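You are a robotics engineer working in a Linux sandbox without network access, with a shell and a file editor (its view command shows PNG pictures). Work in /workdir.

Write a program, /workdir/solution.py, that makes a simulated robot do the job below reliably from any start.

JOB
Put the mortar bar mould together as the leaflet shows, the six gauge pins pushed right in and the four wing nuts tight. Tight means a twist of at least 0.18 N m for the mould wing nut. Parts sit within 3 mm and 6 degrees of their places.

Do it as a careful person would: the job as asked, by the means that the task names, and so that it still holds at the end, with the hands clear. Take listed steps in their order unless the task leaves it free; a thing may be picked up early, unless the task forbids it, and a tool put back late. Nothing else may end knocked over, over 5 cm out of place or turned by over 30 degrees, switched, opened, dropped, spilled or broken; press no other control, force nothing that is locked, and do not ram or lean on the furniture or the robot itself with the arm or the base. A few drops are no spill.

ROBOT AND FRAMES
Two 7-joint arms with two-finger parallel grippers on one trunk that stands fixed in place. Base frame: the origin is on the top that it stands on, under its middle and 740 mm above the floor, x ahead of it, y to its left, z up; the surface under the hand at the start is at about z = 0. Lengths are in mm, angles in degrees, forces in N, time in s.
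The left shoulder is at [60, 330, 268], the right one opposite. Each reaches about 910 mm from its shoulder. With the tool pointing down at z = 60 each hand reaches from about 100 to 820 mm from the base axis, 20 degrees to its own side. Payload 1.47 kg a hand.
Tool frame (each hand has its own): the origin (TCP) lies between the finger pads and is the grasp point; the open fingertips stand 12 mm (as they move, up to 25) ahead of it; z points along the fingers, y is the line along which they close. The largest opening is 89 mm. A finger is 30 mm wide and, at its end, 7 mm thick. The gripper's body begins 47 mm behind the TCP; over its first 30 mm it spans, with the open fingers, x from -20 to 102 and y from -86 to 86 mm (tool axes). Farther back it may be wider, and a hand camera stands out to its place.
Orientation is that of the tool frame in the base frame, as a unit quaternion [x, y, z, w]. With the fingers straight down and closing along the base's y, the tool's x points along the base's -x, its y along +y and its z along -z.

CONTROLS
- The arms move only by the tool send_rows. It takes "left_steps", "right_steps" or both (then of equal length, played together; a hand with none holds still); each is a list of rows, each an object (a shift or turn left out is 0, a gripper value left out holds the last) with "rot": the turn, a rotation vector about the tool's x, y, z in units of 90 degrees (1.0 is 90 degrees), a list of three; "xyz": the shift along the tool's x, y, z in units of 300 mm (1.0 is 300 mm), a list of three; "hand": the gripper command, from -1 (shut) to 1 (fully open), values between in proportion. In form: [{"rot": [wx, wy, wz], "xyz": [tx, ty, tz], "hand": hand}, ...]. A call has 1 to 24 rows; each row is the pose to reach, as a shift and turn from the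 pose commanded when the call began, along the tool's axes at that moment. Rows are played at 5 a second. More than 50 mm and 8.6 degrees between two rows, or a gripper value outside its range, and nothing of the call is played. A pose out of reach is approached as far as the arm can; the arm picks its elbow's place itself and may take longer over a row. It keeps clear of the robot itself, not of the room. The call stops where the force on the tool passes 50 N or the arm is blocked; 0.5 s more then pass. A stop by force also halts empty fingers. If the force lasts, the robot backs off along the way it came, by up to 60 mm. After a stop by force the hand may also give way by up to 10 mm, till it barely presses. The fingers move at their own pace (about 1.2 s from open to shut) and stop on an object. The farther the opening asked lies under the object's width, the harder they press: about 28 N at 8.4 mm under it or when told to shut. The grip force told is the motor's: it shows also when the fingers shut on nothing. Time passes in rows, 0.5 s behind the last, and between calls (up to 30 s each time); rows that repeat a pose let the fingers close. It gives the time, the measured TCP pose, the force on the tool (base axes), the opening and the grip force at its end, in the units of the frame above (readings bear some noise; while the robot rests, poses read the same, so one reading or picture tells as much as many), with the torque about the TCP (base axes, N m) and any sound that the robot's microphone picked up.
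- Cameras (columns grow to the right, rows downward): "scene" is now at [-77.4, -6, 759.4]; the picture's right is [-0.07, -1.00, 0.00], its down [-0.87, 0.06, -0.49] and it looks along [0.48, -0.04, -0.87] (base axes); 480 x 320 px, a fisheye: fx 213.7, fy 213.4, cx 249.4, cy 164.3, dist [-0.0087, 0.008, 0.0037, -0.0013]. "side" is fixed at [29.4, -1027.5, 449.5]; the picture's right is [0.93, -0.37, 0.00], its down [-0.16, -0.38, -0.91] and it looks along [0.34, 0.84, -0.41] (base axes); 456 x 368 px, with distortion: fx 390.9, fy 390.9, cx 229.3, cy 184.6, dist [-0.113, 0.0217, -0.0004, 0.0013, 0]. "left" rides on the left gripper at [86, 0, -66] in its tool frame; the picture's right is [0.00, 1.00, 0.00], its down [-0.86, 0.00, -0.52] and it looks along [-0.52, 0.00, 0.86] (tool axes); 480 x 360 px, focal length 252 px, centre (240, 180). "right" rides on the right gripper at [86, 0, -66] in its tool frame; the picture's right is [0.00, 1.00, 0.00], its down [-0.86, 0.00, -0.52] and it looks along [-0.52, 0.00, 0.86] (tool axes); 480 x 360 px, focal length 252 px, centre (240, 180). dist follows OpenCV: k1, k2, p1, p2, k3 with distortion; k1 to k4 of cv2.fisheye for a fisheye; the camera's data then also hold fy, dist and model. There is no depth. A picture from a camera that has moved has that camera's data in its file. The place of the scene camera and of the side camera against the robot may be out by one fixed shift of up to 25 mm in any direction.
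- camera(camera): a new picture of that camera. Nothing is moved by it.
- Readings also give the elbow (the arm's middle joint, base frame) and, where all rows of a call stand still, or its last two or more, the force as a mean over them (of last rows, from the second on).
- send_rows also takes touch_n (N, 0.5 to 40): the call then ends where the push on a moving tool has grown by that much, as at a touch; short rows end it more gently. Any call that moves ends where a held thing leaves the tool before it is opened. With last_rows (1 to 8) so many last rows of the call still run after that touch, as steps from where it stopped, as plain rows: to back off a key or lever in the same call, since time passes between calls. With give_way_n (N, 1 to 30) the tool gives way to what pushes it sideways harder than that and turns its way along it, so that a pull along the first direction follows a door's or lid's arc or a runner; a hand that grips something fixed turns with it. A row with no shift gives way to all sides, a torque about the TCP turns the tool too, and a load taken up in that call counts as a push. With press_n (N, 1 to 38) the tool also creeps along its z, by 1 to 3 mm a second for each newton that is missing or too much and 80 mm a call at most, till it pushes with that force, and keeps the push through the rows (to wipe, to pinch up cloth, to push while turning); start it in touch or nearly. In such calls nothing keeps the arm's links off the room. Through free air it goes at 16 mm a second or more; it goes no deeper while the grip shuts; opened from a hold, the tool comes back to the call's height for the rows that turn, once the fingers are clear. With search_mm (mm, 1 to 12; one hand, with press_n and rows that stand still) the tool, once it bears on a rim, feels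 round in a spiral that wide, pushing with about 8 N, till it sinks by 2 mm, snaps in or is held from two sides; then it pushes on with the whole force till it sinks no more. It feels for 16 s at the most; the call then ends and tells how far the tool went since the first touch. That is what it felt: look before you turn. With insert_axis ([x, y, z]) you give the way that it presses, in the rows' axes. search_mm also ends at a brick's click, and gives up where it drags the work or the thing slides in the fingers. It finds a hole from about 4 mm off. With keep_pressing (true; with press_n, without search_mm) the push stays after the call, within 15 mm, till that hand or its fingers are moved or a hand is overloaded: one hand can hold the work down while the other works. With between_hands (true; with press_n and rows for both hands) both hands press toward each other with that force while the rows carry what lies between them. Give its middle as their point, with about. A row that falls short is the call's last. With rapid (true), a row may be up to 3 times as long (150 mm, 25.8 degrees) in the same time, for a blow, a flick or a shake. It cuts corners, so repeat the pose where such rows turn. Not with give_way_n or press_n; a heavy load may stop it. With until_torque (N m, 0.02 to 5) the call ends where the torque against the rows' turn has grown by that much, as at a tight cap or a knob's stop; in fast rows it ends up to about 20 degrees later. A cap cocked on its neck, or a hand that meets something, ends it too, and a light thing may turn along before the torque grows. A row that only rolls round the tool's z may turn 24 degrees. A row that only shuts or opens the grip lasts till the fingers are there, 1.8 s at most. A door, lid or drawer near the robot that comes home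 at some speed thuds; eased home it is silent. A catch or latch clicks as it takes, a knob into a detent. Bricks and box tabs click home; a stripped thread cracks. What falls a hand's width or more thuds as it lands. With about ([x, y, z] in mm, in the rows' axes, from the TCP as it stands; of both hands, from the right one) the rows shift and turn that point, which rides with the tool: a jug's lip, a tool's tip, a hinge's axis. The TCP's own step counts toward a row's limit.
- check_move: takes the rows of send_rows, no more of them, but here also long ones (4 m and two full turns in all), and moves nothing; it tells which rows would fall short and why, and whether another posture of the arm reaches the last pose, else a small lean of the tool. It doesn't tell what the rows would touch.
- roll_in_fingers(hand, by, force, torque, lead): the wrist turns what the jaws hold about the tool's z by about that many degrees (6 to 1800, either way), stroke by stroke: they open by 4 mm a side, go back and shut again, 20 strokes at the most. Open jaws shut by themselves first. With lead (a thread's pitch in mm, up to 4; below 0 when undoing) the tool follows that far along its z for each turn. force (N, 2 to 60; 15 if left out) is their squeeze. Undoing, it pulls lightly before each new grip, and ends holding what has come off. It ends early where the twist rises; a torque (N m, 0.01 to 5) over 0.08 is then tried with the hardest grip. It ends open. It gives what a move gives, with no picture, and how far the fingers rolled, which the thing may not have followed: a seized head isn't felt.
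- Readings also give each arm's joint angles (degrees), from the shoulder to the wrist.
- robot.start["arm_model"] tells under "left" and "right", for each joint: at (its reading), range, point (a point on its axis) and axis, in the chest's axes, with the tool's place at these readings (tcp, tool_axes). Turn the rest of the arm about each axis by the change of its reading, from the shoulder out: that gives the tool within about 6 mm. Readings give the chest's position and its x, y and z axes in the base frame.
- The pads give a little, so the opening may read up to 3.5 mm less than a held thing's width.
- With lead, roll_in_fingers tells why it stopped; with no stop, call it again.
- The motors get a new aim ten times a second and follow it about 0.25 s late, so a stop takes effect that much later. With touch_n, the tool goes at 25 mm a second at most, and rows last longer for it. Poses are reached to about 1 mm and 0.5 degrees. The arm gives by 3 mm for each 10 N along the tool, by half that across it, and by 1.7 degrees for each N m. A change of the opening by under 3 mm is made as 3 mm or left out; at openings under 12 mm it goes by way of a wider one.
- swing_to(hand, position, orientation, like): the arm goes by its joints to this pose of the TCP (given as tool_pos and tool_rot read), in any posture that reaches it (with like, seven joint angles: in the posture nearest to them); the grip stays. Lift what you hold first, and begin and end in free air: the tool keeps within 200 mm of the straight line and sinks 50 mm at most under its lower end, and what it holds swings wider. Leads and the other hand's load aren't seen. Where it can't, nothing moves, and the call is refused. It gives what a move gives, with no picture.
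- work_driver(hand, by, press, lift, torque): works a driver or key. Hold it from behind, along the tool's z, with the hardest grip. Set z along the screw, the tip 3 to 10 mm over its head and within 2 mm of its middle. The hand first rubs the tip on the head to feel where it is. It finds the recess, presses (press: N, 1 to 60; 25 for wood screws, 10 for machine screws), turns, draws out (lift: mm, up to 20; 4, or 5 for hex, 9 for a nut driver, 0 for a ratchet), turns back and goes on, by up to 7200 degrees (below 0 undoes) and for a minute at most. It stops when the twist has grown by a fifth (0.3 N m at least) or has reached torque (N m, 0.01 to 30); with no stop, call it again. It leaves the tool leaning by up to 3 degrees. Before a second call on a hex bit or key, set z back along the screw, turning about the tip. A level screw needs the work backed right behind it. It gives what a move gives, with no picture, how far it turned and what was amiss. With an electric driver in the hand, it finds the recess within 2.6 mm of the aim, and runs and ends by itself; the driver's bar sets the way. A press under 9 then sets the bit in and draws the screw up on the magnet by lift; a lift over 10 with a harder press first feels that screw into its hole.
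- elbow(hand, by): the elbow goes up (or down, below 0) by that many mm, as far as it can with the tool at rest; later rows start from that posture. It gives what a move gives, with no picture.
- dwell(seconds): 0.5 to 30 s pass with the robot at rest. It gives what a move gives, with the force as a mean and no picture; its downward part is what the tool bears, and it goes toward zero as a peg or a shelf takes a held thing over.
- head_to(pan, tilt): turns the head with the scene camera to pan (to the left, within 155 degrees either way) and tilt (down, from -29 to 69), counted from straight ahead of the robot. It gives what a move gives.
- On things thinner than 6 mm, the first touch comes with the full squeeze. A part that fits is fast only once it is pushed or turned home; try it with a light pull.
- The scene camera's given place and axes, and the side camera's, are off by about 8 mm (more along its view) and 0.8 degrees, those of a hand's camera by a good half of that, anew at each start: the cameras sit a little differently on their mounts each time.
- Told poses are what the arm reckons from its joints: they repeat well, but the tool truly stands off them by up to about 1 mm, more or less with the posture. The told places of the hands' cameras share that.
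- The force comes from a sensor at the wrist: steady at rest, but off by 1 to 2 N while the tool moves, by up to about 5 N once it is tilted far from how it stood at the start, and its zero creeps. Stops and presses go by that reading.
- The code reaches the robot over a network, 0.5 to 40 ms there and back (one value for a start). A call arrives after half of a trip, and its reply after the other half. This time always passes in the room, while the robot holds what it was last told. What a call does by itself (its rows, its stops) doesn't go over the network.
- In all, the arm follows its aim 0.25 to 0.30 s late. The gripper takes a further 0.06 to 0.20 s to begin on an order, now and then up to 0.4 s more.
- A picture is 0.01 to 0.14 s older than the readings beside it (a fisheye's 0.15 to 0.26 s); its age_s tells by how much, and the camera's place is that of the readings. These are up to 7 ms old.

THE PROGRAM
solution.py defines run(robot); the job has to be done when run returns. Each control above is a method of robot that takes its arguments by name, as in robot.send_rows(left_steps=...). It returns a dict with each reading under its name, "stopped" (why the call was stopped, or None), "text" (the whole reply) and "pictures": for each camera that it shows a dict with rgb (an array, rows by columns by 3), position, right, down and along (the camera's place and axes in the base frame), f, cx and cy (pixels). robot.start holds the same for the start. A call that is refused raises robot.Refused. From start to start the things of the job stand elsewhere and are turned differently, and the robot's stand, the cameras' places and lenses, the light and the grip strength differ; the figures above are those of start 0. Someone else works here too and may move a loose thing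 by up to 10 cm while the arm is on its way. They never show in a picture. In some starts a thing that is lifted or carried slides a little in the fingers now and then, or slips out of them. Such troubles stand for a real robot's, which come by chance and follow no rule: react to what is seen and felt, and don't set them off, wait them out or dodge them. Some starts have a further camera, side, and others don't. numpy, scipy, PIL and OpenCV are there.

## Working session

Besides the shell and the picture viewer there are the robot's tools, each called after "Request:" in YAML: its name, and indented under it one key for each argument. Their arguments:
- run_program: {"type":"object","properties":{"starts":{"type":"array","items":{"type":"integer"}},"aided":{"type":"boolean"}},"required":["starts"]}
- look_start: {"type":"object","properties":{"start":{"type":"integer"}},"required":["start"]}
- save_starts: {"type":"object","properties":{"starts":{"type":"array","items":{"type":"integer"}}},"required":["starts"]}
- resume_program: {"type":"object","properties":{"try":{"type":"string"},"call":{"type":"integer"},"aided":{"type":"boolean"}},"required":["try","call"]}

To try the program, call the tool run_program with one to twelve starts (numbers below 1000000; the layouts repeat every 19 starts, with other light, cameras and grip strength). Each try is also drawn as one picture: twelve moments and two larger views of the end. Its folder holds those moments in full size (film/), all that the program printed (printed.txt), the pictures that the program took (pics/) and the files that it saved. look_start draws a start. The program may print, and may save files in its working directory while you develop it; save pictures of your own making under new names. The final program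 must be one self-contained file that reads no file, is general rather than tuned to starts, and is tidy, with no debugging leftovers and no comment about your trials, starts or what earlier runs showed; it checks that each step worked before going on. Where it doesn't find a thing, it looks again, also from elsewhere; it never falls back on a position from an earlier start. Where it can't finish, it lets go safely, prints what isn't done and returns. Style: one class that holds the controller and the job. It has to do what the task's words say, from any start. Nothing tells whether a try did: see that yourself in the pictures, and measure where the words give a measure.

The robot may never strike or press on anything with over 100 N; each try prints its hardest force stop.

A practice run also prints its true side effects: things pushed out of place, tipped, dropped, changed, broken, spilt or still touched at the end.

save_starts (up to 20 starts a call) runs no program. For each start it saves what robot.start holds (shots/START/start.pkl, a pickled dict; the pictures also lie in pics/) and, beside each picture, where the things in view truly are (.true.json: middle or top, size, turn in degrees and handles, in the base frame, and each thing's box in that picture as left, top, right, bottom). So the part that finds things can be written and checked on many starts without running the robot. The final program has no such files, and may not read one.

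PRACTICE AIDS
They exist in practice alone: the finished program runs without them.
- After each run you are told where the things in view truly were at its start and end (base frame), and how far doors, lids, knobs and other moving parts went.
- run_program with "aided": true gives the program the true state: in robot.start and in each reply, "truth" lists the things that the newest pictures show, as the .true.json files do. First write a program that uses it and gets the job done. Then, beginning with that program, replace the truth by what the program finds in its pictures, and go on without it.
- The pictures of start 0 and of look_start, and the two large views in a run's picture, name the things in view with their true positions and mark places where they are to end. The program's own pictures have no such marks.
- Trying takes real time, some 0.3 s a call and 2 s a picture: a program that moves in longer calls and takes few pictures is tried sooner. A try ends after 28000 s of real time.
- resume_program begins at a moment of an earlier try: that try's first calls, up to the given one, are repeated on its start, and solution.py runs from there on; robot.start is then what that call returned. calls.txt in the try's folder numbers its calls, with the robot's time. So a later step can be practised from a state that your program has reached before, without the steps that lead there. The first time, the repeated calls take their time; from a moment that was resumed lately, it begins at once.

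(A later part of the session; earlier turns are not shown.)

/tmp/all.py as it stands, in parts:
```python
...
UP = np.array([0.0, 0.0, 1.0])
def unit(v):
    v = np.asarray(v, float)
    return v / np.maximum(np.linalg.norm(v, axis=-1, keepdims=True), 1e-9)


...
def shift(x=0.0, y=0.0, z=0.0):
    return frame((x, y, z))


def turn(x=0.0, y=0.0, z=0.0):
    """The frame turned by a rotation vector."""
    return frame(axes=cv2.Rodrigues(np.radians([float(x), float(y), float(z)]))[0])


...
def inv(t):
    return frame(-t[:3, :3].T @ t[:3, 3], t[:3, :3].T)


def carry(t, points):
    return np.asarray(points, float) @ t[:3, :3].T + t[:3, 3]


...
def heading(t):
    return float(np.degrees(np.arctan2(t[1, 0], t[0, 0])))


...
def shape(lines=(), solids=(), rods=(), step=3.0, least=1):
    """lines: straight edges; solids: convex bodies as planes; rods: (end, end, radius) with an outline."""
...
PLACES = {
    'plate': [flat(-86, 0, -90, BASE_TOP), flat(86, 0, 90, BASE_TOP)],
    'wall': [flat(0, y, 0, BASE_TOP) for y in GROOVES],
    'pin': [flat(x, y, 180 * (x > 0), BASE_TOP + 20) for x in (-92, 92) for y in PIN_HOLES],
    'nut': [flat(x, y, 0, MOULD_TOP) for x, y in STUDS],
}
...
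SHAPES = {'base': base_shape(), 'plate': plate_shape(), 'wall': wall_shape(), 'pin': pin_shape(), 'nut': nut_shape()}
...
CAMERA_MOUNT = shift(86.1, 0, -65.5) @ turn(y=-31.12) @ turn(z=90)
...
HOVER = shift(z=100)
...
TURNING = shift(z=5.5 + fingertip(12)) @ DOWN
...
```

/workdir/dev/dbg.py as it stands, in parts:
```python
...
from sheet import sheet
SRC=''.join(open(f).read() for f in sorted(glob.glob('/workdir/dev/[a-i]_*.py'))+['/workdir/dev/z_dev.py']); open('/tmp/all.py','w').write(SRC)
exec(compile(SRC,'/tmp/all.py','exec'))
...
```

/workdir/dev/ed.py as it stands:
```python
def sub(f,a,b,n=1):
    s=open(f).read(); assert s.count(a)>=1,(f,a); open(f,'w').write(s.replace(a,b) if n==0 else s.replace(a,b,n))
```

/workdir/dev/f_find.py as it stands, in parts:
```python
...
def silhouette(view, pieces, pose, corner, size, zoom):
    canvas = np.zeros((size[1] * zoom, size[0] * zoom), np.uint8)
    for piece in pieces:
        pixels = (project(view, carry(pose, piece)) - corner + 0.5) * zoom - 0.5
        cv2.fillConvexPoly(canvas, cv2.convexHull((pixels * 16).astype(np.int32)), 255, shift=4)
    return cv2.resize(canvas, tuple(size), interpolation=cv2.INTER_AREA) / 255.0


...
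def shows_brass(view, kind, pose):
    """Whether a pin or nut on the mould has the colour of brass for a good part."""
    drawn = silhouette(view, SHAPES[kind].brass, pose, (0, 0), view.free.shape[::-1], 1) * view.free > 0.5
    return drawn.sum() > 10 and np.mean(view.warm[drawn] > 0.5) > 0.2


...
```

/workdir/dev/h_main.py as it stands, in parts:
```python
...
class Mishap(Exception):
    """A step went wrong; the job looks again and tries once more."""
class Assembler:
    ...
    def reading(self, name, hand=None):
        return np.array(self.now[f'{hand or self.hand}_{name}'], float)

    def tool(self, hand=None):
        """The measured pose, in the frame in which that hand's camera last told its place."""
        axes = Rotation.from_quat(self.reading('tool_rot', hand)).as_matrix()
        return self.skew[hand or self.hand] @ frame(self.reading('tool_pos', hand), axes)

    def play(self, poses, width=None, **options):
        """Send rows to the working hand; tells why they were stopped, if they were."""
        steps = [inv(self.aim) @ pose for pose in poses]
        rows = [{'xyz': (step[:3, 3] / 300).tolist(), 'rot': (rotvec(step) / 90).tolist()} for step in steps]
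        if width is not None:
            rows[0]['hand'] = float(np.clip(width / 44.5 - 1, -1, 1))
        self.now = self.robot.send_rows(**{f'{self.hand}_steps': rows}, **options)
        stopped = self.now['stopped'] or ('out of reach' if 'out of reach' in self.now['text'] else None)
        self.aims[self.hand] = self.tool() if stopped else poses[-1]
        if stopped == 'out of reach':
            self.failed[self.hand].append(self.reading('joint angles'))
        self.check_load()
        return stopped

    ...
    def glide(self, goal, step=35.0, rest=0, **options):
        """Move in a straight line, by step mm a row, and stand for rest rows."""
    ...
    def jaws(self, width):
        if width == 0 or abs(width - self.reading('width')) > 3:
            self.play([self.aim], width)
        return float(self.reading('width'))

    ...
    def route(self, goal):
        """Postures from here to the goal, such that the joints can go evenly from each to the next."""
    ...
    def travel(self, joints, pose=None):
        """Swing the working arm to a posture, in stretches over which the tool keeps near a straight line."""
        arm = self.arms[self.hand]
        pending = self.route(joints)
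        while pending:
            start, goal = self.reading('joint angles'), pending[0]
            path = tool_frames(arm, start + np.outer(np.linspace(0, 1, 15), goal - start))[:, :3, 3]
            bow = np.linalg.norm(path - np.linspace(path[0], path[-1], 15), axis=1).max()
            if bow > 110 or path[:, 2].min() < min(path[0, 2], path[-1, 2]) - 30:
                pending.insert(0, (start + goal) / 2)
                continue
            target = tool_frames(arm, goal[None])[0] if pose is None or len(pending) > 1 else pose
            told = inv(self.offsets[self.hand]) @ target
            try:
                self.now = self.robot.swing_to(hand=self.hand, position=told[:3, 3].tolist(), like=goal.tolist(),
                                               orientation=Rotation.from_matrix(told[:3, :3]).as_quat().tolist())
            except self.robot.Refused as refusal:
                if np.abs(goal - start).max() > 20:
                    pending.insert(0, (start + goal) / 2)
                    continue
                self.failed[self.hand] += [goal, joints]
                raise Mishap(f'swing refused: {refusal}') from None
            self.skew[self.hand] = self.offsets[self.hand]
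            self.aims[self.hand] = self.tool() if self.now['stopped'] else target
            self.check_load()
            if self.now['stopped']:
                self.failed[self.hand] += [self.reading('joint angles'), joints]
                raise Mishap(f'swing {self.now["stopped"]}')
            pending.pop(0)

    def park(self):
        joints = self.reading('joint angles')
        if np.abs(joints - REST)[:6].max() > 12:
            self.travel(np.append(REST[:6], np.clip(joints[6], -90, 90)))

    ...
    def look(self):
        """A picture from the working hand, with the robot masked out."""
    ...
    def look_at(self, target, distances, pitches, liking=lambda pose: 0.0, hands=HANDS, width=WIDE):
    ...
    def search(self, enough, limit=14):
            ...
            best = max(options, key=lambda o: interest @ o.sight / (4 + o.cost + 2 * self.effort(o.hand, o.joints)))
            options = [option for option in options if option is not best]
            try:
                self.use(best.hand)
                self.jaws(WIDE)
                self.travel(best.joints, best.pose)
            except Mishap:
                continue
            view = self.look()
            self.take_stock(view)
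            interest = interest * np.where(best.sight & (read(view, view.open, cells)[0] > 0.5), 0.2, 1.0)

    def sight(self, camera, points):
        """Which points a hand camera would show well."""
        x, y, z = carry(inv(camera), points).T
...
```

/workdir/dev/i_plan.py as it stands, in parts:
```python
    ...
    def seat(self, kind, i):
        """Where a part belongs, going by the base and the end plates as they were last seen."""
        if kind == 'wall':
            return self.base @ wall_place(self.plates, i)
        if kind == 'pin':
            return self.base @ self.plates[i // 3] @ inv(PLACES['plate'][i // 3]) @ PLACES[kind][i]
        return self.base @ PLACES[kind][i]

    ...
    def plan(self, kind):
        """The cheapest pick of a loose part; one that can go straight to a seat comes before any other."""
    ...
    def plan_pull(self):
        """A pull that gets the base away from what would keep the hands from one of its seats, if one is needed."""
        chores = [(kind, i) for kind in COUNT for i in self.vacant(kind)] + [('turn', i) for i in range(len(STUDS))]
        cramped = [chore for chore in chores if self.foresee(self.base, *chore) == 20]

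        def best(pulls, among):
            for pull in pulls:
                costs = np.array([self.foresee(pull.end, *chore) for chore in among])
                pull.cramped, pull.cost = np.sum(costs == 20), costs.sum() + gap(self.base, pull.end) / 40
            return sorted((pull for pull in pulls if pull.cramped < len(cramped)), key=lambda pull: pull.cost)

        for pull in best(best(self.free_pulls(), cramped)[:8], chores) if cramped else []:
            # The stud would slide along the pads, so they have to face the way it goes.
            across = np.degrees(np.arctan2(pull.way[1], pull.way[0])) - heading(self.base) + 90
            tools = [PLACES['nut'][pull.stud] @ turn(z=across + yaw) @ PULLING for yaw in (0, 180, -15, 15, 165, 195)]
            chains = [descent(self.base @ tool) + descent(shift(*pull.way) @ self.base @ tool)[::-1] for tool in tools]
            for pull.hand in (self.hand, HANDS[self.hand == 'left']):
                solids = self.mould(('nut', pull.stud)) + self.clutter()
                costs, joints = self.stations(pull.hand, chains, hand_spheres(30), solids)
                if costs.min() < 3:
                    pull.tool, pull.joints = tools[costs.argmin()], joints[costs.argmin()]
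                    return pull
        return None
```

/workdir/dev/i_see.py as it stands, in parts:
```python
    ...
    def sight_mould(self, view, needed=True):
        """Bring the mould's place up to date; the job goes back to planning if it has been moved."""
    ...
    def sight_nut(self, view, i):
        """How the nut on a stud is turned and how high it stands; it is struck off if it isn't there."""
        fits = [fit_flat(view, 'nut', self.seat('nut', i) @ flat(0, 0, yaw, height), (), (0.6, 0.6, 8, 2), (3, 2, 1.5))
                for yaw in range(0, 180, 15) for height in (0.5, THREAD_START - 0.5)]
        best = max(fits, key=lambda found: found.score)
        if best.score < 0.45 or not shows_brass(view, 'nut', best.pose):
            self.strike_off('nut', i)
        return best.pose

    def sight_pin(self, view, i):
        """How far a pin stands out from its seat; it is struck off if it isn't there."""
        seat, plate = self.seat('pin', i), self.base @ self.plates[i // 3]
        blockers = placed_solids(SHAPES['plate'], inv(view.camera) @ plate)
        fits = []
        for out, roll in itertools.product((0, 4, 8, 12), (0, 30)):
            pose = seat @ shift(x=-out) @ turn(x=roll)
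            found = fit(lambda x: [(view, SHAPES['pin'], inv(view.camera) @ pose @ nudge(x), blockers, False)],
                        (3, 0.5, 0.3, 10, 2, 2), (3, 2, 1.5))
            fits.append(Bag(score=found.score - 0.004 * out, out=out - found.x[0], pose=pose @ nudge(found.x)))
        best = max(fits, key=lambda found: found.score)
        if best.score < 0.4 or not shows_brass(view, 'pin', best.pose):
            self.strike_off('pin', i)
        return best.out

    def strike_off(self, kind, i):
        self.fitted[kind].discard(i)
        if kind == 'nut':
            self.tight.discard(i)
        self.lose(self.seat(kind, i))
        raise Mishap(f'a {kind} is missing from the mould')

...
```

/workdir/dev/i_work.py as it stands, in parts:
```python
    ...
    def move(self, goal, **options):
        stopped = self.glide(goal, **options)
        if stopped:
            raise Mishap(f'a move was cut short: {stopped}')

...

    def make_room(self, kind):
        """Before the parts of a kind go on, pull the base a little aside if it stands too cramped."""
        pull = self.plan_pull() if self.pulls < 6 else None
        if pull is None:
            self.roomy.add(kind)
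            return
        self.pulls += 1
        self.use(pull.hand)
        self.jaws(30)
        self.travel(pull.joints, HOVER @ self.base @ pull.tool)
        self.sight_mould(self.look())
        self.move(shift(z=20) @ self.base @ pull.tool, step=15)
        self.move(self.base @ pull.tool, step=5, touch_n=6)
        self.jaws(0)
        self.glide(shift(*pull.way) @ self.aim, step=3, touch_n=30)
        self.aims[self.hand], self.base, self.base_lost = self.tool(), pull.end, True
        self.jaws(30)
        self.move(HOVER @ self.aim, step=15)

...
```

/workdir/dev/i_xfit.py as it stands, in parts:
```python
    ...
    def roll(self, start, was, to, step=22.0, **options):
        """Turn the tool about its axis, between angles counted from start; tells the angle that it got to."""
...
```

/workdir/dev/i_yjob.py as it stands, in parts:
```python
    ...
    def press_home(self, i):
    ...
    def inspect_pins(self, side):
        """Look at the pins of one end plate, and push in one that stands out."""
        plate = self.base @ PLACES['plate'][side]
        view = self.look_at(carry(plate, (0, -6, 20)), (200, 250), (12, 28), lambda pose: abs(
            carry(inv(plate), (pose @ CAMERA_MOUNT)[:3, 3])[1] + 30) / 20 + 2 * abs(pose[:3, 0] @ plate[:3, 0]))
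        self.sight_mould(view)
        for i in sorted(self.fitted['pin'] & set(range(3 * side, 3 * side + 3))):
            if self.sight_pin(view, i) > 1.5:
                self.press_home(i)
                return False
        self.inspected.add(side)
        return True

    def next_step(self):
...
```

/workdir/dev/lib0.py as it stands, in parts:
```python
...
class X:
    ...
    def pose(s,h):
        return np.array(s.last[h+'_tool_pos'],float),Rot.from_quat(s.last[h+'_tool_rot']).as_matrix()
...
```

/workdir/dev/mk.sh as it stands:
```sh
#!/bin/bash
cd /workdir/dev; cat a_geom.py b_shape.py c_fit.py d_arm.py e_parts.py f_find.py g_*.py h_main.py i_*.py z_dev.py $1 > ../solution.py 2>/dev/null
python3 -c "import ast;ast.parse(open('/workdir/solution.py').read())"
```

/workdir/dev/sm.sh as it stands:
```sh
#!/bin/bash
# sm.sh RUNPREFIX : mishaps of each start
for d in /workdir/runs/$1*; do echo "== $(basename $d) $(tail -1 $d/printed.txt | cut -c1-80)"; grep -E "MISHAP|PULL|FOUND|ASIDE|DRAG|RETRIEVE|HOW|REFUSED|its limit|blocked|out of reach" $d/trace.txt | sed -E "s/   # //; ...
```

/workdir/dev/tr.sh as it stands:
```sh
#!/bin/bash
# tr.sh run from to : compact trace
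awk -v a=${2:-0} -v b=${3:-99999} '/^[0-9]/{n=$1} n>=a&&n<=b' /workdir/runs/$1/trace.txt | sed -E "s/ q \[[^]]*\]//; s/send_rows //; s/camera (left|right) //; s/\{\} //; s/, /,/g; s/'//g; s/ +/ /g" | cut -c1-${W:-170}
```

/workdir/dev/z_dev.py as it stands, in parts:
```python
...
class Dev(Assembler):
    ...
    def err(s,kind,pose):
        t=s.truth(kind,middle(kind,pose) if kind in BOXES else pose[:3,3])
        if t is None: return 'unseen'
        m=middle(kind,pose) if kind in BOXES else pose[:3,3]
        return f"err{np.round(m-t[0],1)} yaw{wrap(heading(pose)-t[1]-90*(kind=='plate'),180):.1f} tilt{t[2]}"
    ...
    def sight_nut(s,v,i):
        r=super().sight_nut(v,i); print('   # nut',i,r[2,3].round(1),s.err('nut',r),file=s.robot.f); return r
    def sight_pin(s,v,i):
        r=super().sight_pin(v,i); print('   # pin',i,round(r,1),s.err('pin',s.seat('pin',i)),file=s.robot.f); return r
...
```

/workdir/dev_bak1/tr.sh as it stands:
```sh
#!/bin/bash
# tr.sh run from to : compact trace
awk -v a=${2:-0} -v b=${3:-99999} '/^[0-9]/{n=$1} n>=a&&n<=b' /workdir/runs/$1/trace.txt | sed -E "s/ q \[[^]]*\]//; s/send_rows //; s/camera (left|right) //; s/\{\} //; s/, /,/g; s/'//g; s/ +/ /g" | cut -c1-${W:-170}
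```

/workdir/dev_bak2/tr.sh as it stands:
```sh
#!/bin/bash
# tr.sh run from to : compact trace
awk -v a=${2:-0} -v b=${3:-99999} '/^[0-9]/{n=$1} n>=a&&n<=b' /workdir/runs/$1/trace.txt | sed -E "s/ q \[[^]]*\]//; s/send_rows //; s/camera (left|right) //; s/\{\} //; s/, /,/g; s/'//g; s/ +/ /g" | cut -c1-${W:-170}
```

Request:
resume_program:
  try: "041_start10"
  call: 56
  aided: true

```text
start 10: the program ran to its end; ended at 127 s after 12 calls; force stops 1, the hardest at 50 N; side effects: bar base is still touched; picture: runs/042_start10/film.png
truly, at the start (base frame, mm): mould base middle [286.0, 255.0, 33.0], turned 7.0 degrees; end plate middle [202.0, 490.0, 20.0], turned -22.0 degrees; gauge pin middle [444.0, 374.0, 7.0], turned -139.0 degrees; gauge pin middle [362.0, 478.0, 7.0], turned 144.0 degrees; gauge pin middle [597.0, 435.0, 7.0], turned -157.0 degrees; mould wall middle [474.0, 621.0, 20.0], turned 49.0 degrees; mould wall middle [333.0, 622.0, 20.0], turned -92.0 degrees; end plate middle [377.0, 84.0, 20.0], turned -97.0 degrees; gauge pin middle [311.0, -35.0, 7.0], turned 90.0 degrees; gauge pin middle [387.0, -67.0, 7.0], turned 87.0 degrees; gauge pin middle [390.0, 8.0, 7.0], turned -28.0 degrees; mould wall middle [187.0, -137.0, 20.0], turned 82.0 degrees; mould wall middle [464.0, -213.0, 20.0], turned -58.0 degrees; mould wing nut middle [443.0, 247.0, 6.0], turned 144.0 degrees; mould wing nut middle [480.0, 323.0, 11.0], turned -36.0 degrees; mould wing nut middle [507.0, 123.0, 11.0], turned -97.0 degrees
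truly, at the end (base frame, mm): mould base middle [287.0, 254.0, 33.0], turned 6.0 degrees; end plate middle [202.0, 490.0, 20.0], turned -22.0 degrees; gauge pin middle [444.0, 374.0, 7.0], turned -139.0 degrees; gauge pin middle [362.0, 478.0, 7.0], turned 144.0 degrees; gauge pin middle [597.0, 435.0, 7.0], turned -157.0 degrees; mould wall middle [474.0, 621.0, 20.0], turned 49.0 degrees; mould wall middle [333.0, 622.0, 20.0], turned -92.0 degrees; end plate middle [377.0, 84.0, 20.0], turned -97.0 degrees; gauge pin middle [311.0, -35.0, 7.0], turned 90.0 degrees; gauge pin middle [387.0, -67.0, 7.0], turned 87.0 degrees; gauge pin middle [390.0, 8.0, 7.0], turned -28.0 degrees; mould wall middle [187.0, -137.0, 20.0], turned 82.0 degrees; mould wall middle [464.0, -213.0, 20.0], turned -58.0 degrees; mould wing nut middle [443.0, 247.0, 6.0], turned 144.0 degrees; mould wing nut middle [480.0, 323.0, 11.0], turned -36.0 degrees; mould wing nut middle [507.0, 123.0, 11.0], turned -97.0 degrees
0 [381.4 174.6  79.2] F [-3.3  4.   2.5] T [ 0.05 -0.04  0.  ] w 5.2 
1 [381.4 174.5  79.2] F [-4.4  5.6  3.7] T [ 0.12 -0.01  0.  ] w 5.2 
2 [381.5 174.5  79.2] F [-6.7  8.9  6. ] T [0.17 0.01 0.01] w 5.2 
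3 [381.6 174.4  79.2] F [-8.1 10.7  7.1] T [0.21 0.01 0.01] w 5.2 
4 [381.6 174.4  79.2] F [-10.7  14.4   9.4] T [0.24 0.06 0.02] w 5.2 
5 [381.7 174.3  79.1] F [-12.4  16.1  10.5] T [0.3  0.11 0.02] w 5.2 
6 [381.8 174.2  79.1] F [-15.2  20.   12.5] T [0.31 0.14 0.02] w 5.6 
7 [381.8 174.2  79.1] F [-16.7  21.6  13.5] T [0.36 0.14 0.02] w 5.6 
8 [382.1 174.2  79.1] F [-19.   25.1  15.5] T [0.37 0.2  0.02] w 5.6 
9 [382.2 174.2  79. ] F [-19.9  26.6  16.6] T [0.41 0.23 0.02] w 5.6 
10 [383.3 172.6  76.6] F [ 1.  -2.   0.3] T [-0.19 -0.23 -0.01] w 5.6 stopped in row 2 (left hand): the force on the tool passed its limit at 50 N (the readings are from after the stop); the commanded pose is now the measured one
   truth [377.0, 84.0, 20.0] -97.0 0 [0.0, 40.0]
[{'name': 'mould base', 'centre': [287.0, 254.0, 33.0], 'size': [204.0, 216.0, 65.0], 'yaw': 6.0, 'tilt': 0, 'foot_top_z': [0.0, 65.0]}]
```

```bash
cd /workdir/dev; cat d_arm.py; grep -h DEV ../runs/041*/trace.txt | sed -E "s/.*DEV', //; s/\)//" | python3 -c "
import sys,numpy as np
A=np.array([eval(l) for l in sys.stdin]); print(len(A))
m=np.abs(A).max(1); print(np.percentile(m,[50,80,90,99]))
for a in A[np.argsort(-m)][:25]: print(a)
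"; cat ../runs/041*/trace.txt | grep -c swing_to
```

```text
# ---------------------------------------------------------------- the arm: kinematics and bulk

def arm_from(model, chest):
    axes, points = carry(frame(axes=chest[:3, :3]), model['axis']), carry(chest, model['point'])
    cross = np.array([np.cross(np.eye(3), a) for a in unit(axes)])
    tool = chest @ frame(model['tcp'], Rotation.from_matrix(np.array(model['tool_axes']).T).as_matrix())
    arm = Bag(at=np.array(model['at'], float), limits=np.array(model['range'], float), axes=unit(axes),
              points=points, cross=cross, tool=tool, roll=np.sign(axes[6] @ tool[:3, 2]))
    # Spheres (link, middle, radius), laid out on the arm as it stands with all joints at 0.
    zero = link_frames(arm, np.zeros((1, 7)))[0]
    at_zero = np.array([carry(zero[i], points[i]) for i in range(7)])
    shoulder, elbow, wrist = at_zero[1], at_zero[3], at_zero[5]
    out = np.array([0.0, np.sign(shoulder[1]), 0.0])
    spheres = [(0, shoulder, 52), (1, shoulder - 68 * out, 50), (1, shoulder - 65 * out + 100 * UP, 50),
               (1, shoulder + 140 * UP, 50), (2, shoulder + 220 * UP, 50), (2, elbow, 52),
               (3, elbow + 62 * out, 50), (3, elbow + 62 * out + (-77, 0, 75), 50),
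               (3, wrist - 215 * UP, 50), (4, wrist - 140 * UP, 46), (4, wrist - 70 * UP + 45 * out, 42),
               (4, wrist + 48 * out, 42), (5, wrist, 42)]
    arm.link = np.array([s[0] for s in spheres])
    arm.middles = np.array([carry(inv(zero[s[0]]), s[1]) for s in spheres])
    arm.radii = np.array([s[2] for s in spheres], float)
    return arm


def link_frames(arm, joints):
    """How each link has moved from the model's posture, for many postures at once."""
    angle = np.radians(joints - arm.at)[..., None, None]
    spin = np.eye(3) + np.sin(angle) * arm.cross + (1 - np.cos(angle)) * (arm.cross @ arm.cross)
    links = np.zeros(joints.shape + (4, 4))
    links[..., :3, :3] = spin
    links[..., :3, 3] = arm.points - (spin @ arm.points[..., None])[..., 0]
    links[..., 3, 3] = 1
    for i in range(1, 7):
        links[:, i] = links[:, i - 1] @ links[:, i]
    return links


def tool_frames(arm, joints):
    return link_frames(arm, joints)[:, 6] @ arm.tool


def link_spheres(arm, joints):
    links = link_frames(arm, joints)[:, arm.link]
    return (links[..., :3, :3] @ arm.middles[..., None])[..., 0] + links[..., :3, 3]



def solve(arm, goals, joints, rounds):
    """Newton steps toward the tool frames, with the third joint held; also tells which postures got there."""
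    joints = np.array(joints, float)
    for _ in range(rounds):
        links = link_frames(arm, joints)
        tools = links[:, 6] @ arm.tool
        axes = (links[..., :3, :3] @ arm.axes[..., None])[..., 0]
        points = (links[..., :3, :3] @ arm.points[..., None])[..., 0] + links[..., :3, 3]
        jacobian = np.concatenate([np.cross(axes, tools[:, None, :3, 3] - points), 250 * axes], axis=2)
        jacobian[:, 2] = 0
        twist = np.cross(tools[:, :3, :3], goals[:, :3, :3], axis=1).sum(axis=2) / 2
        miss = np.concatenate([goals[:, :3, 3] - tools[:, :3, 3], 250 * twist], axis=1)
        step = np.linalg.solve(jacobian @ np.swapaxes(jacobian, 1, 2) + 30 * np.eye(7), jacobian @ miss[..., None])
        joints += np.degrees(step[..., 0]) / np.maximum(np.abs(step).max(axis=1) / 0.45, 1)
    return joints, (np.linalg.norm(miss, axis=1) < 0.5) & (np.sum(tools[:, :3, :3] * goals[:, :3, :3], (1, 2)) > 2.9)


def postures(arm, goals):
    """For each tool frame, postures with the elbow swung out by different amounts, and which of them are real."""
    way = goals[:, :3, 3] - 247 * goals[:, :3, 2] - arm.points[0]
    azimuth = np.arctan2(way[:, 1], way[:, 0])
    lean = np.arctan2(goals[:, 0, 2] * np.cos(azimuth) + goals[:, 1, 2] * np.sin(azimuth), -goals[:, 2, 2])
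    out, up = np.hypot(way[:, 0], way[:, 1]) - 76 * np.cos(lean), way[:, 2] - 76 * np.sin(lean)
    bend = np.arccos(np.clip((out ** 2 + up ** 2 - 298 ** 2 - 351 ** 2) / (2 * 298 * 351), -0.99, 0.97))
    joints = np.zeros((len(goals), 7))
    joints[:, 0] = np.degrees(azimuth) * arm.axes[0, 2]
    joints[:, 1] = np.degrees(np.arctan2(out, up) - np.arctan2(351 * np.sin(bend), 298 + 351 * np.cos(bend))) - 10
    joints[:, 3] = np.degrees(bend) + 23
    joints[:, 5] = 180 - np.degrees(lean) - joints[:, 1] - joints[:, 3]
    rest = np.swapaxes(tool_frames(arm, joints)[:, :3, :3], 1, 2) @ goals[:, :3, :3]
    joints[:, 6] = np.degrees(np.arctan2(rest[:, 1, 0] - rest[:, 0, 1], rest[:, 0, 0] + rest[:, 1, 1])) * arm.roll
    found = [solve(arm, goals, joints, 9)]
    for sign in (1, -1):
        joints = found[0][0].copy()
        for swivel in (22, 45, 70):
            joints[:, 2] = sign * swivel
            found.append(solve(arm, goals, joints, 6))
            joints = found[-1][0].copy()
    return wrap(np.stack([f[0] for f in found], axis=1)), np.stack([f[1] for f in found], axis=1)


def strain(arm, joints):
    """How awkward postures are: near a joint's end, a straight elbow or wrist, or swung far out."""
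    room = np.minimum(joints - arm.limits[:, 0], arm.limits[:, 1] - joints)
    room[..., 3] = np.minimum(room[..., 3], joints[..., 3] - 30)
    room[..., 5] = np.minimum(room[..., 5], np.abs(joints[..., 5]) - 6)
    cost = (np.maximum(30 - room, 0) ** 2).sum(axis=-1) / 200 + (joints[..., 2] / 60) ** 2
    return np.where(room.min(axis=-1) > 5, cost, np.inf)


def grown(solids, margin):
    return [planes - (0, 0, 0, margin) for planes in solids]


def clearance(middles, radii, solids):
    """For each row of spheres, the least distance to any of the convex solids."""
    starts = np.cumsum([0] + [len(planes) for planes in solids[:-1]])
    planes = np.vstack(solids).astype(np.float32)
    heights = middles.astype(np.float32) @ planes[:, :3].T + planes[:, 3]
    return (np.maximum.reduceat(heights, starts, axis=-1).min(axis=-1) - radii).min(axis=-1)


def sphere_gap(middles, radii, others, other_radii):
    squares = (middles ** 2).sum(axis=-1)[..., None] + (others ** 2).sum(axis=-1)[..., None, :]
    apart = np.sqrt(np.maximum(squares - 2 * middles @ np.swapaxes(others, -1, -2), 0))
    return (apart - radii[:, None] - other_radii).min(axis=(-1, -2))


def carry_all(frames, points):
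    return np.asarray(points, float) @ np.swapaxes(frames[..., :3, :3], -1, -2) + frames[..., None, :3, 3]
209
[10.   26.4  40.   78.92]
[-97  -2 102   0  -4   0   2]
[-77  -2  82   0  -4   0   2]
[-74  -2  79   0  -4   0   2]
[-73  -2  78   1  -4   0   2]
[-70  -2  75   0  -4   0   2]
[-70  -2  75   1  -4   0   2]
[-68  -2  74   1  -4   0   2]
[-68  -1  73  -1  -4   0   2]
[-67  -2  72   1  -4   0   2]
[-66  -1  71   0  -4   0   2]
[-62  -2  67   1  -4  -1   2]
[-60  -1  65  -2  -3   1   2]
[-59  -2  64   0  -4   0   2]
[-46  -2  52   1  -4   0   2]
[-39  -2  44   0  -4   0   2]
[-39  -1  44   0  -3   0   2]
[-39  -2  44   0  -4   0   2]
[-37  -2  43   1  -4   0   2]
[-33  -3  41   2  -6  -1   3]
[-36  -1  40  -1  -2   0   2]
[-34  -2  40   1  -4   0   2]
[-35  -2  40   0  -4   0   2]
[-35  -1  39   0  -3   0   1]
[-33  -2  39   1  -4   0   2]
[-38   0  38   0  -1   0   1]
906
```

```bash
cd /workdir/dev; mkdir -p ../dev_bak3; cp *.py *.sh ../dev_bak3/; grep -n "no room to push" -B14 -A22 ../runs/041_start5/trace.txt | sed -E "s/ q \[[^]]*\]//; s/send_rows //; s/camera (left|right) //; s/\{\} //; s/, /,/g; s/'//g; s/ +/ /g" | cut -c1-150; grep -n "pin was not caught" -B12 -A14 ../runs/041_start5/trace.txt | sed -E "s/ q \[[^]]*\]//; s/send_rows //; s/camera (left|right) //; s/\{\} //; s/, /,/g; s/'//g; s/ +/ /g" | cut -c1-150;  grep -n "nut was not caught" -B18 -A10 ../runs/041_start4/trace.txt | sed -E "s/ q \[[^]]*\]//; s/send_rows //; s/camera (left|right) //; s/\{\} //; s/, /,/g; s/'//g; s/ +/ /g" | cut -c1-150
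```

```text
1125-925 right 1 t 1674.2 [408.8,161.3,161.5] F [-0.7,1.2,-0.8] T [-0.2,-0.05,0.01] w 88.0 0.2 
1126-926 swing_to right 0 t 1679.7 [262.4,242.5,146.5] F [-0.7,1.4,-0.7] T [-0.22,-0.03,0.05] w 88.0 0.0 (DEV,[-4,0,5,0,-3,0,2])
1127-927 right 1 t 1680.4 [262.3,242.4,146.5] F [-0.7,1.3,-1.0] T [-0.22,-0.03,0.05] w 88.0 0.0 
1128-928 v141 [advance,inspect_pins,look_at]
1129- # mould 0.94 658 [ 0.77 0.48 -0.06 -0.88 -0.18 0.38 0.05 -0.09 0.53 0.03] err[ 0.9 0.3 -33.9] yaw0.3 tilt0
1130- # pin 0 -0.1 err[ 1.3 0.5 -0.9] yaw0.3 tilt3
1131- # pin 1 -0.3 err[ 1.4 0.5 -0.9] yaw0.3 tilt6
1132- # pin 2 -0.3 err[ 1.5 0.4 -0.9] yaw0.3 tilt3
1133- # STEP inspect_pins (0,) True 1680.4
1134-929 swing_to right 0 t 1685.3 [374.7,253.3,146.2] F [-0.5,0.9,-0.9] T [-0.14,-0.05,-0.02] w 88.0 0.1 
1135-930 right 1 t 1686.0 [374.7,253.4,146.0] F [-0.4,0.6,-0.7] T [-0.09,-0.03,-0.01] w 88.0 0.0 
1136-931 v142 [advance,inspect_pins,look_at]
1137- # mould 0.92 651 [-1.32 -0.14 -0.01 -0.83 -0.13 0.54 0.02 -0.16 0.38 0.02] err[ -0.4 0.1 -33.8] yaw0.3 tilt0
1138- # pin 3 2.3 err[-1. 0. -0.8] yaw0.3 tilt15
1139: # MISHAP Mishap(no room to push the pin) [inspect_pins,press_home]
1140-932 swing_to right 0 t 1687.1 [373.8,252.9,145.7] F [-0.6,0.8,-0.6] T [-0.13,-0.05,-0.02] w 88.0 0.0 
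1141-933 right 1 t 1687.9 [373.8,253.0,146.0] F [-0.4,0.9,-0.6] T [-0.15,-0.04,-0.01] w 88.0 0.1 
1142-934 v143 [advance,inspect_pins,look_at]
1143- # mould 0.90 654 [ 0.17 0.21 0.04 -0.78 -0.05 0.56 -0. -0.05 0.38 0.01] err[ -0.2 0.3 -33.8] yaw0.3 tilt0
1144- # pin 3 0.1 err[-0.8 0.4 -0.8] yaw0.3 tilt15
1145- # pin 4 -0.0 err[-0.8 0.3 -0.8] yaw0.3 tilt15
1146- # pin 5 -0.3 err[-0.7 0.2 -0.8] yaw0.3 tilt15
1147- # STEP inspect_pins (1,) True 1687.9
1148-935 swing_to right 0 t 1690.1 [513.0,-157.2,572.3] F [-1.1,0.7,-1.1] T [-0.15,-0.16,0.02] w 88.0 0.2 
1149-936 swing_to right 0 t 1691.3 [377.0,-283.9,653.2] F [-0.3,0.8,-0.9] T [-0.15,-0.02,-0.01] w 88.0 0.1 (DEV,[-8,0,10,0,-1,0,0])
1150- # end [936 t=1691.3 real=3197]
591-455 swing_to right 0 t 832.6 [429.8,57.1,460.5] F [-0.7,0.2,0.9] T [-0.01,-0.04,-0.02] w 0.0 22.8 (DEV,[-3,-1,5,0,-1,0,1])
592-456 swing_to right 0 t 834.9 [377.0,-282.1,651.3] F [-0.9,0.0,0.0] T [0.02,-0.09,0.01] w 0.0 22.6 (DEV,[-6,-2,10,0,-3,0,2])
593-457 left 1 t 836.1 [377.2,283.4,651.0] F [-0.1,0.1,0.2] T [0.0,-0.02,0.0] w 51.5 0.1 
594-458 swing_to left 0 t 838.2 [657.0,407.5,126.2] F [0.0,-0.2,-0.3] T [0.04,0.0,-0.01] w 51.5 0.0 
595-459 v104 [pick_up,grasp,locate]
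596-460 left 1 t 839.9 [657.4,407.2,125.9] F [-0.1,0.1,-0.1] T [0.0,-0.02,0.0] w 31.6 0.0 
597-461 left 4 t 841.2 [656.7,406.7,66.0] F [-0.2,-0.1,0.1] T [0.02,-0.04,0.01] w 31.6 0.2 
598-462 v105 [pick_up,pick_up,grasp]
599-463 left 1 t 842.2 [657.1,406.7,58.6] F [-0.2,0.0,0.2] T [0.0,-0.04,0.0] w 31.6 0.1 
600-464 left 7 {touch_n: 6} t 844.1 [657.2,406.7,26.3] F [-0.3,0.3,0.1] T [-0.03,-0.05,0.0] w 31.6 0.0 
601-465 left 1 t 845.3 [657.2,406.7,26.2] F [-0.3,0.2,0.1] T [-0.02,-0.04,0.0] w 12.7 0.0 
602-466 left 1 t 846.4 [657.2,406.7,26.1] F [-0.3,0.1,0.1] T [0.0,-0.04,0.0] w 31.6 0.1 
603: # MISHAP Mishap(the pin was not caught) [fit_next,pick_up,pick_up,grasp]
604-467 left 1 t 847.5 [657.1,406.7,26.1] F [-0.3,0.2,0.2] T [-0.02,-0.05,0.01] w 43.7 0.0 
605-468 left 18 {touch_n: 20} t 851.7 [656.5,406.1,112.9] F [-0.1,0.1,0.2] T [0.0,-0.02,0.01] w 43.7 0.1 
606- # PICK left pin [642. 392. 7.] 15 32 True 24.9
607-469 left 1 t 852.9 [656.5,406.1,112.9] F [-0.3,0.1,0.2] T [0.0,-0.06,0.01] w 51.5 0.2 
608-470 swing_to left 0 t 854.0 [655.2,405.8,129.0] F [-0.4,0.1,0.0] T [-0.01,-0.06,-0.02] w 51.5 0.0 
609-471 v106 [pick_up,grasp,locate]
610- # MISHAP Mishap(the pin is not where it was) [fit_next,pick_up,pick_up,grasp,locate]
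611- # PICK left pin [702. 431. 7.] 0 32 True 20.0
612-472 swing_to left 0 t 857.5 [715.8,447.9,125.7] F [-0.2,-0.2,-0.2] T [0.03,-0.04,0.01] w 51.5 0.0 
613-473 v107 [pick_up,grasp,locate]
614-474 left 1 t 858.9 [715.7,447.8,125.8] F [-0.2,0.0,0.0] T [0.01,-0.04,0.01] w 31.6 0.1 
615-475 left 4 t 860.2 [714.9,448.3,66.5] F [-0.2,0.1,-0.1] T [0.0,-0.05,0.01] w 31.6 0.1 
616-476 v108 [pick_up,pick_up,grasp]
617-477 left 1 t 861.1 [717.2,447.8,58.3] F [-0.1,0.2,0.2] T [-0.03,-0.03,0.02] w 31.6 0.0 
617-466 right 1 t 845.1 [462.0,-131.8,172.9] F [0.3,-1.0,-0.5] T [0.06,0.01,0.0] w 69.9 0.0 
618-467 swing_to right 0 t 847.3 [477.6,-102.1,143.5] F [0.0,-0.7,-0.1] T [0.05,-0.01,-0.06] w 69.9 0.1 
619-468 swing_to right 0 t 848.7 [548.1,36.1,189.6] F [0.2,-0.2,0.3] T [-0.02,-0.02,-0.01] w 69.9 0.0 
620-469 swing_to right 0 t 850.4 [532.5,87.1,126.1] F [-0.6,0.2,0.6] T [-0.02,-0.1,0.0] w 69.9 0.0 
621-470 v106 [pick_up,grasp,locate]
622-471 right 1 t 852.0 [532.5,86.6,126.0] F [-0.5,0.2,0.4] T [-0.03,-0.08,0.0] w 50.1 0.0 
623-472 right 5 t 853.6 [532.4,85.1,65.5] F [-0.2,0.3,0.5] T [-0.04,-0.03,-0.01] w 50.1 0.1 
624-473 v107 [pick_up,pick_up,grasp]
625-474 right 1 t 854.9 [532.3,85.2,58.0] F [-0.5,0.0,0.2] T [-0.01,-0.08,-0.01] w 50.1 0.1 
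626-475 right 1 t 856.3 [532.5,85.1,57.9] F [-0.4,0.4,0.5] T [-0.05,-0.05,0.0] w 17.1 0.1 
627-476 right 3 t 857.5 [528.7,72.8,47.3] F [-0.4,0.4,0.5] T [-0.06,-0.06,0.0] w 17.1 0.1 
628-477 right 8 {touch_n: 6} t 859.6 [529.6,73.3,35.7] F [-1.6,-0.9,5.2] T [-0.03,-0.03,0.01] w 17.1 0.6 
629-478 right 6 t 861.4 [528.5,72.3,43.1] F [-0.4,0.6,0.0] T [-0.11,-0.04,0.0] w 17.1 0.1 
630-479 right 1 t 862.8 [528.6,72.4,43.2] F [-0.5,0.4,0.3] T [-0.07,-0.07,0.0] w 50.1 0.2 
631-480 right 2 t 863.7 [532.3,85.8,41.3] F [-0.5,0.7,0.3] T [-0.1,-0.08,0.01] w 50.1 0.0 
632-481 right 4 {touch_n: 6} t 865.1 [532.6,85.7,25.8] F [-0.4,0.2,0.6] T [-0.03,-0.05,0.0] w 50.1 0.1 
633-482 right 1 t 870.7 [532.2,86.6,27.1] F [-1.9,0.8,2.8] T [-0.02,0.01,0.02] w 36.0 4.0 
634-483 right 1 t 871.8 [533.0,85.6,26.1] F [-0.4,0.3,0.5] T [-0.05,-0.06,0.0] w 50.4 0.1 
635: # MISHAP Mishap(the nut was not caught) [fit_next,pick_up,pick_up,grasp]
636-484 right 1 t 873.0 [533.0,85.6,26.1] F [-0.4,0.5,0.2] T [-0.07,-0.06,0.0] w 62.4 0.1 
637-485 right 18 {touch_n: 20} t 877.2 [532.4,85.4,112.5] F [-0.5,0.5,0.2] T [-0.08,-0.07,0.0] w 62.4 0.0 
638- # PICK right lying nut [533. 87. 6.] 0 50 True 6.6
639-486 right 1 t 879.0 [532.4,85.3,112.0] F [-0.6,0.3,0.3] T [-0.05,-0.09,0.0] w 70.5 0.0 
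640-487 swing_to right 0 t 880.2 [533.9,90.1,123.6] F [-0.6,0.2,0.5] T [-0.04,-0.08,-0.02] w 70.5 0.0 
641-488 v108 [pick_up,grasp,locate]
642- # MISHAP Mishap(something is in the way of the nut) [fit_next,pick_up,pick_up,grasp]
643- # PICK right lying nut [533. 87. 6.] -12 50 True 12.7
644-489 swing_to right 0 t 882.7 [532.4,84.0,126.3] F [-0.6,0.7,0.6] T [-0.09,-0.08,0.01] w 70.5 0.1 
645-490 v109 [pick_up,grasp,locate]
```

```bash
cd /workdir/dev; python3 - <<'E'
from ed import sub
sub('i_work.py','''        self.glide(shift(*pull.way) @ self.aim, step=3, touch_n=30)
        self.aims[self.hand], self.base, self.base_lost = self.tool(), pull.end, True
        self.jaws(30)
''','''        self.base, self.base_lost = pull.end, True
        self.haul(pull.way)
        self.jaws(30)
''')
sub('i_work.py','''    def make_room(self, kind):''','''    def haul(self, way):
        """Draw what the fingers hold along the bench, lifting a little so that it slides more easily."""
        goal, free = self.tool()[:3, 3] + way, self.reading('ft_force')
        for _ in range(45):
            left, force = (goal - self.tool()[:3, 3]) * (1, 1, 0), self.reading('ft_force') - free
            if np.linalg.norm(left) < 2 or np.linalg.norm(force) > 40:
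                break
            self.move(shift(*2.5 * unit(left) + np.clip(0.2 * (force[2] + 10), -2, 2) * UP) @ self.aim, rest=1)
        self.move(self.tool(), step=3)

    def make_room(self, kind):''')
sub('i_plan.py','''            # The stud would slide along the pads, so they have to face the way it goes.
            across = np.degrees(np.arctan2(pull.way[1], pull.way[0])) - heading(self.base) + 90
''','''            # The stud would slide along the pads, so they have to face the way that the base goes.
            across = np.degrees(np.arctan2(*(inv(self.base) @ pull.end)[1::-1, 3])) + 90
''')
sub('h_main.py','''            pending.pop(0)
''','''            pending.pop(0)
            if pending and np.abs(self.reading('joint angles') - goal).max() > 8:
                pending, detours = self.route(joints), detours + 1
                if detours > 5:
                    raise Mishap('the arm does not take the postures asked for')
''')
sub('h_main.py','''        pending = self.route(joints)
        while pending:''','''        pending, detours = self.route(joints), 0
        while pending:''')
sub('f_find.py','''    """Whether a pin or nut on the mould has the colour of brass for a good part."""
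    drawn = silhouette(view, SHAPES[kind].brass, pose, (0, 0), view.free.shape[::-1], 1) * view.free > 0.5
''','''    """Whether a pin or nut on the mould has the colour of brass for a good part, where it doesn't glare."""
    drawn = silhouette(view, SHAPES[kind].brass, pose, (0, 0), view.free.shape[::-1], 1) * view.free > 0.5
    drawn &= view.light < np.log(210)
''')
sub('i_see.py','''        """How the nut on a stud is turned and how high it stands; it is struck off if it isn't there."""''','''        """The pose of the nut on a stud, if it shows there."""''')
sub('i_see.py','''        if best.score < 0.45 or not shows_brass(view, 'nut', best.pose):
            self.strike_off('nut', i)
        return best.pose
''','''        return best.pose if best.score > 0.45 and shows_brass(view, 'nut', best.pose) else None
''')
sub('i_see.py','''        """How far a pin stands out from its seat; it is struck off if it isn't there."""''','''        """How far a pin stands out from its seat; endlessly far if it doesn't show there."""''')
sub('i_see.py','''        if best.score < 0.4 or not shows_brass(view, 'pin', best.pose):
            self.strike_off('pin', i)
        return best.out
''','''        return best.out if best.score > 0.4 and shows_brass(view, 'pin', best.pose) else np.inf
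''')
sub('i_yjob.py','''        """Look at the pins of one end plate, and push in one that stands out."""
        plate = self.base @ PLACES['plate'][side]
        view = self.look_at(carry(plate, (0, -6, 20)), (200, 250), (12, 28), lambda pose: abs(
            carry(inv(plate), (pose @ CAMERA_MOUNT)[:3, 3])[1] + 30) / 20 + 2 * abs(pose[:3, 0] @ plate[:3, 0]))
        self.sight_mould(view)
        for i in sorted(self.fitted['pin'] & set(range(3 * side, 3 * side + 3))):
            if self.sight_pin(view, i) > 1.5:
                self.press_home(i)
                return False
        self.inspected.add(side)
        return True
''','''        """Look at the pins of one end plate, from more places if one seems amiss, and push in one that stands out."""
        plate, outs = self.base @ PLACES['plate'][side], {i: [] for i in range(3 * side, 3 * side + 3)}
        for aside in (0, -55, 55):
            view = self.look_at(carry(plate, (aside, -6, 20)), (200, 250), (12, 28), lambda pose: abs(
                carry(inv(plate), (pose @ CAMERA_MOUNT)[:3, 3])[1] + 30) / 20 + 2 * abs(pose[:3, 0] @ plate[:3, 0]))
            self.sight_mould(view)
            outs = {i: seen + [self.sight_pin(view, i)] for i, seen in outs.items()}
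            outs = {i: seen for i, seen in outs.items() if sum(out < 1.5 for out in seen) <= sum(np.isfinite(seen)) / 2}
            if not outs:
                self.inspected.add(side)
                return True
        i = min(outs)
        if not np.isfinite(outs[i]).any():
            self.strike_off('pin', i)
        self.press_home(i)
        return False
''')
sub('i_xfit.py','''        view = self.look()
        self.sight_mould(view)
        nut = self.sight_nut(view, i)
        start = self.seat('nut', i) @ turn(z=plan.yaw) @ TURNING
        angle = self.roll(HOVER @ start, 0, (heading(start) - heading(nut) + 15) % 180 - 15)
''','''        for angle in (0, 90, 180):
            if angle:
                self.roll(self.aim, 0, 90)
            view = self.look()
            self.sight_mould(view)
            nut = self.sight_nut(view, i)
            if nut is not None:
                break
        else:
            self.strike_off('nut', i)
        start = self.seat('nut', i) @ turn(z=plan.yaw) @ TURNING
        angle = self.roll(HOVER @ start, angle, (heading(start) - heading(nut) + 15) % 180 - 15)
''')
sub('z_dev.py','''print('   # nut',i,r[2,3].round(1),s.err('nut',r),file=s.robot.f); return r''','''print('   # nut',i,*(('UNSEEN',) if r is None else (r[2,3].round(1),s.err('nut',r))),file=s.robot.f); return r''')
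E
sed -i 's/HOW|REFUSED/HOW|UNSEEN|pin [0-9] inf|REFUSED/' sm.sh; ./res.sh 041_start10/v013 1
```

```text
spy call 50 t 74.7
['50 74.7 s camera\n']
```

Request:
resume_program:
  try: "041_start10"
  call: 50
  aided: true

```text
start 10: the program ran to its end; ended at 139 s after 31 calls; force stops 0; side effects: none; picture: runs/043_start10/film.png
truly, at the start (base frame, mm): mould base middle [286.0, 255.0, 33.0], turned 7.0 degrees; end plate middle [202.0, 490.0, 20.0], turned -22.0 degrees; gauge pin middle [444.0, 374.0, 7.0], turned -139.0 degrees; gauge pin middle [362.0, 478.0, 7.0], turned 144.0 degrees; gauge pin middle [597.0, 435.0, 7.0], turned -157.0 degrees; mould wall middle [474.0, 621.0, 20.0], turned 49.0 degrees; mould wall middle [333.0, 622.0, 20.0], turned -92.0 degrees; end plate middle [377.0, 84.0, 20.0], turned -97.0 degrees; gauge pin middle [311.0, -35.0, 7.0], turned 90.0 degrees; gauge pin middle [387.0, -67.0, 7.0], turned 87.0 degrees; gauge pin middle [390.0, 8.0, 7.0], turned -28.0 degrees; mould wall middle [187.0, -137.0, 20.0], turned 82.0 degrees; mould wall middle [464.0, -213.0, 20.0], turned -58.0 degrees; mould wing nut middle [443.0, 247.0, 6.0], turned 144.0 degrees; mould wing nut middle [480.0, 323.0, 11.0], turned -36.0 degrees; mould wing nut middle [507.0, 123.0, 11.0], turned -97.0 degrees
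truly, at the end (base frame, mm): mould base middle [306.0, 232.0, 33.0], turned 4.0 degrees; end plate middle [202.0, 490.0, 20.0], turned -22.0 degrees; gauge pin middle [444.0, 374.0, 7.0], turned -139.0 degrees; gauge pin middle [362.0, 478.0, 7.0], turned 144.0 degrees; gauge pin middle [597.0, 435.0, 7.0], turned -157.0 degrees; mould wall middle [474.0, 621.0, 20.0], turned 49.0 degrees; mould wall middle [333.0, 622.0, 20.0], turned -92.0 degrees; end plate middle [377.0, 84.0, 20.0], turned -97.0 degrees; gauge pin middle [311.0, -35.0, 7.0], turned 90.0 degrees; gauge pin middle [387.0, -67.0, 7.0], turned 87.0 degrees; gauge pin middle [390.0, 8.0, 7.0], turned -28.0 degrees; mould wall middle [187.0, -137.0, 20.0], turned 82.0 degrees; mould wall middle [464.0, -213.0, 20.0], turned -58.0 degrees; mould wing nut middle [443.0, 247.0, 6.0], turned 144.0 degrees; mould wing nut middle [480.0, 323.0, 11.0], turned -36.0 degrees; mould wing nut middle [507.0, 123.0, 11.0], turned -97.0 degrees
```

```bash
cd /workdir/dev; W=110 ./tr.sh 043_start10
```

```text
 # PULL left 2 [ 23. -31. 0.] [ 27. -27.] -2 0 [0 t=74.7 real=37]
1 left 1 t 106.3 [340.6,577.9,249.8] F [-0.5,-0.5,0.2] T [0.08,-0.06,0.03] w 30.4 0.1 
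2 swing_to left 0 t 110.4 [381.3,174.7,179.2] F [-0.6,-0.3,0.1] T [0.05,-0.09,0.0] w 30.4 0.1 
3 v001 [advance,advance,make_room]
 # mould 0.93 302 [ 0.11 -0.03 -0.05 -0.18 0. 0. 0. 0. 0. 0. ] err[ -1.1 0.2 -33.2] yaw-0.2 tilt0
4 left 6 t 112.2 [380.7,174.5,98.8] F [-0.7,-0.7,0.4] T [0.08,-0.12,0.01] w 30.4 0.1 
5 left 5 {touch_n: 6} t 113.8 [380.7,175.2,79.0] F [-0.4,-0.3,0.4] T [0.04,-0.07,0.0] w 30.4 0.1 
6 left 1 t 115.3 [381.3,174.4,79.1] F [0.7,-2.7,0.2] T [0.02,-0.11,-0.01] w 5.6 27.5 
7 left 2 t 116.2 [381.4,174.4,79.1] F [-1.3,2.4,-1.9] T [0.05,-0.17,-0.02] w 5.6 27.6 
8 left 2 t 117.2 [381.4,174.3,79.1] F [-2.3,5.4,-1.8] T [0.08,-0.11,0.0] w 5.6 27.2 
9 left 2 t 118.1 [381.6,174.2,79.1] F [-4.3,9.6,-3.5] T [0.16,-0.1,0.0] w 5.6 27.5 
10 left 2 t 119.1 [381.7,174.1,79.1] F [-6.2,13.0,-3.9] T [0.21,-0.08,0.01] w 5.6 27.0 
11 left 2 t 120.0 [381.9,171.6,79.4] F [-7.9,12.1,-1.1] T [0.2,0.01,-0.02] w 5.6 27.3 
12 left 2 t 121.0 [382.3,170.1,79.9] F [-8.1,11.7,-2.8] T [0.13,0.03,-0.02] w 5.6 27.6 
13 left 2 t 121.9 [382.7,168.1,80.3] F [-9.5,12.3,-3.4] T [0.17,0.03,-0.03] w 5.6 27.8 
14 left 2 t 122.8 [384.4,165.4,81.6] F [-10.3,10.4,-9.6] T [0.12,0.06,-0.01] w 5.6 28.0 
15 left 2 t 123.8 [385.9,163.9,82.2] F [-11.0,10.8,-7.8] T [0.15,0.06,-0.02] w 5.6 27.5 
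16 left 2 t 124.7 [386.0,163.8,82.2] F [-13.7,14.4,-5.3] T [0.22,0.11,-0.01] w 5.6 27.7 
17 left 2 t 125.7 [389.4,160.0,83.5] F [-11.3,10.8,-7.4] T [0.2,0.08,0.0] w 5.6 27.0 
18 left 2 t 126.6 [390.9,158.3,84.1] F [-12.2,11.9,-6.4] T [0.23,0.11,-0.01] w 5.6 27.2 
19 left 2 t 127.5 [392.8,156.8,85.0] F [-10.6,10.6,-7.8] T [0.22,0.15,-0.03] w 5.6 27.5 
20 left 2 t 128.5 [394.9,154.8,85.3] F [-10.8,11.1,-6.9] T [0.25,0.12,-0.04] w 5.6 27.1 
21 left 2 t 129.4 [395.0,154.7,85.2] F [-13.9,13.8,-5.4] T [0.28,0.11,-0.03] w 5.6 27.8 
22 left 2 t 130.4 [398.0,150.6,86.4] F [-11.0,9.9,-9.0] T [0.24,0.05,-0.02] w 5.6 27.5 
23 left 2 t 131.3 [398.1,150.6,86.4] F [-13.2,13.3,-7.7] T [0.26,0.11,-0.03] w 5.6 27.9 
24 left 2 t 132.2 [412.7,138.4,100.3] F [1.0,-2.0,2.9] T [0.18,0.03,-0.01] w 0.0 20.5 
25 left 2 t 132.7 [409.9,140.2,96.2] F [-0.8,-0.2,-0.2] T [0.01,-0.13,0.0] w 0.0 21.0 stopped in row 1 (left h
 # MISHAP Mishap(a move was cut short: stopped in row 1 (left hand): the held thing left the tool; the command
26 left 1 t 133.8 [409.8,140.3,96.3] F [-0.7,-0.2,0.2] T [0.02,-0.11,0.01] w 12.1 0.1 
27 left 4 {touch_n: 20} t 135.2 [409.5,140.4,111.8] F [-0.7,-0.4,0.0] T [0.05,-0.11,-0.01] w 12.1 0.0 
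28 left 1 t 137.0 [409.6,140.4,111.8] F [-0.7,-0.1,0.1] T [0.02,-0.11,0.0] w 88.4 0.0 
29 swing_to left 0 t 138.5 [305.6,218.4,252.1] F [-0.4,-0.4,-0.3] T [0.07,-0.08,0.01] w 88.4 0.1 
30 left 1 t 139.2 [305.9,218.1,252.3] F [-0.5,-0.2,-0.3] T [0.04,-0.08,-0.01] w 88.4 0.1 
31 v002 [find_mould,find_mould,look_at]
 # FOUND [305.5 232.5] 4.1 err[ -0.5 0.5 -33. ] yaw0.1 tilt0 [31 t=139.2 real=94]
 # end [31 t=139.2 real=94]
```

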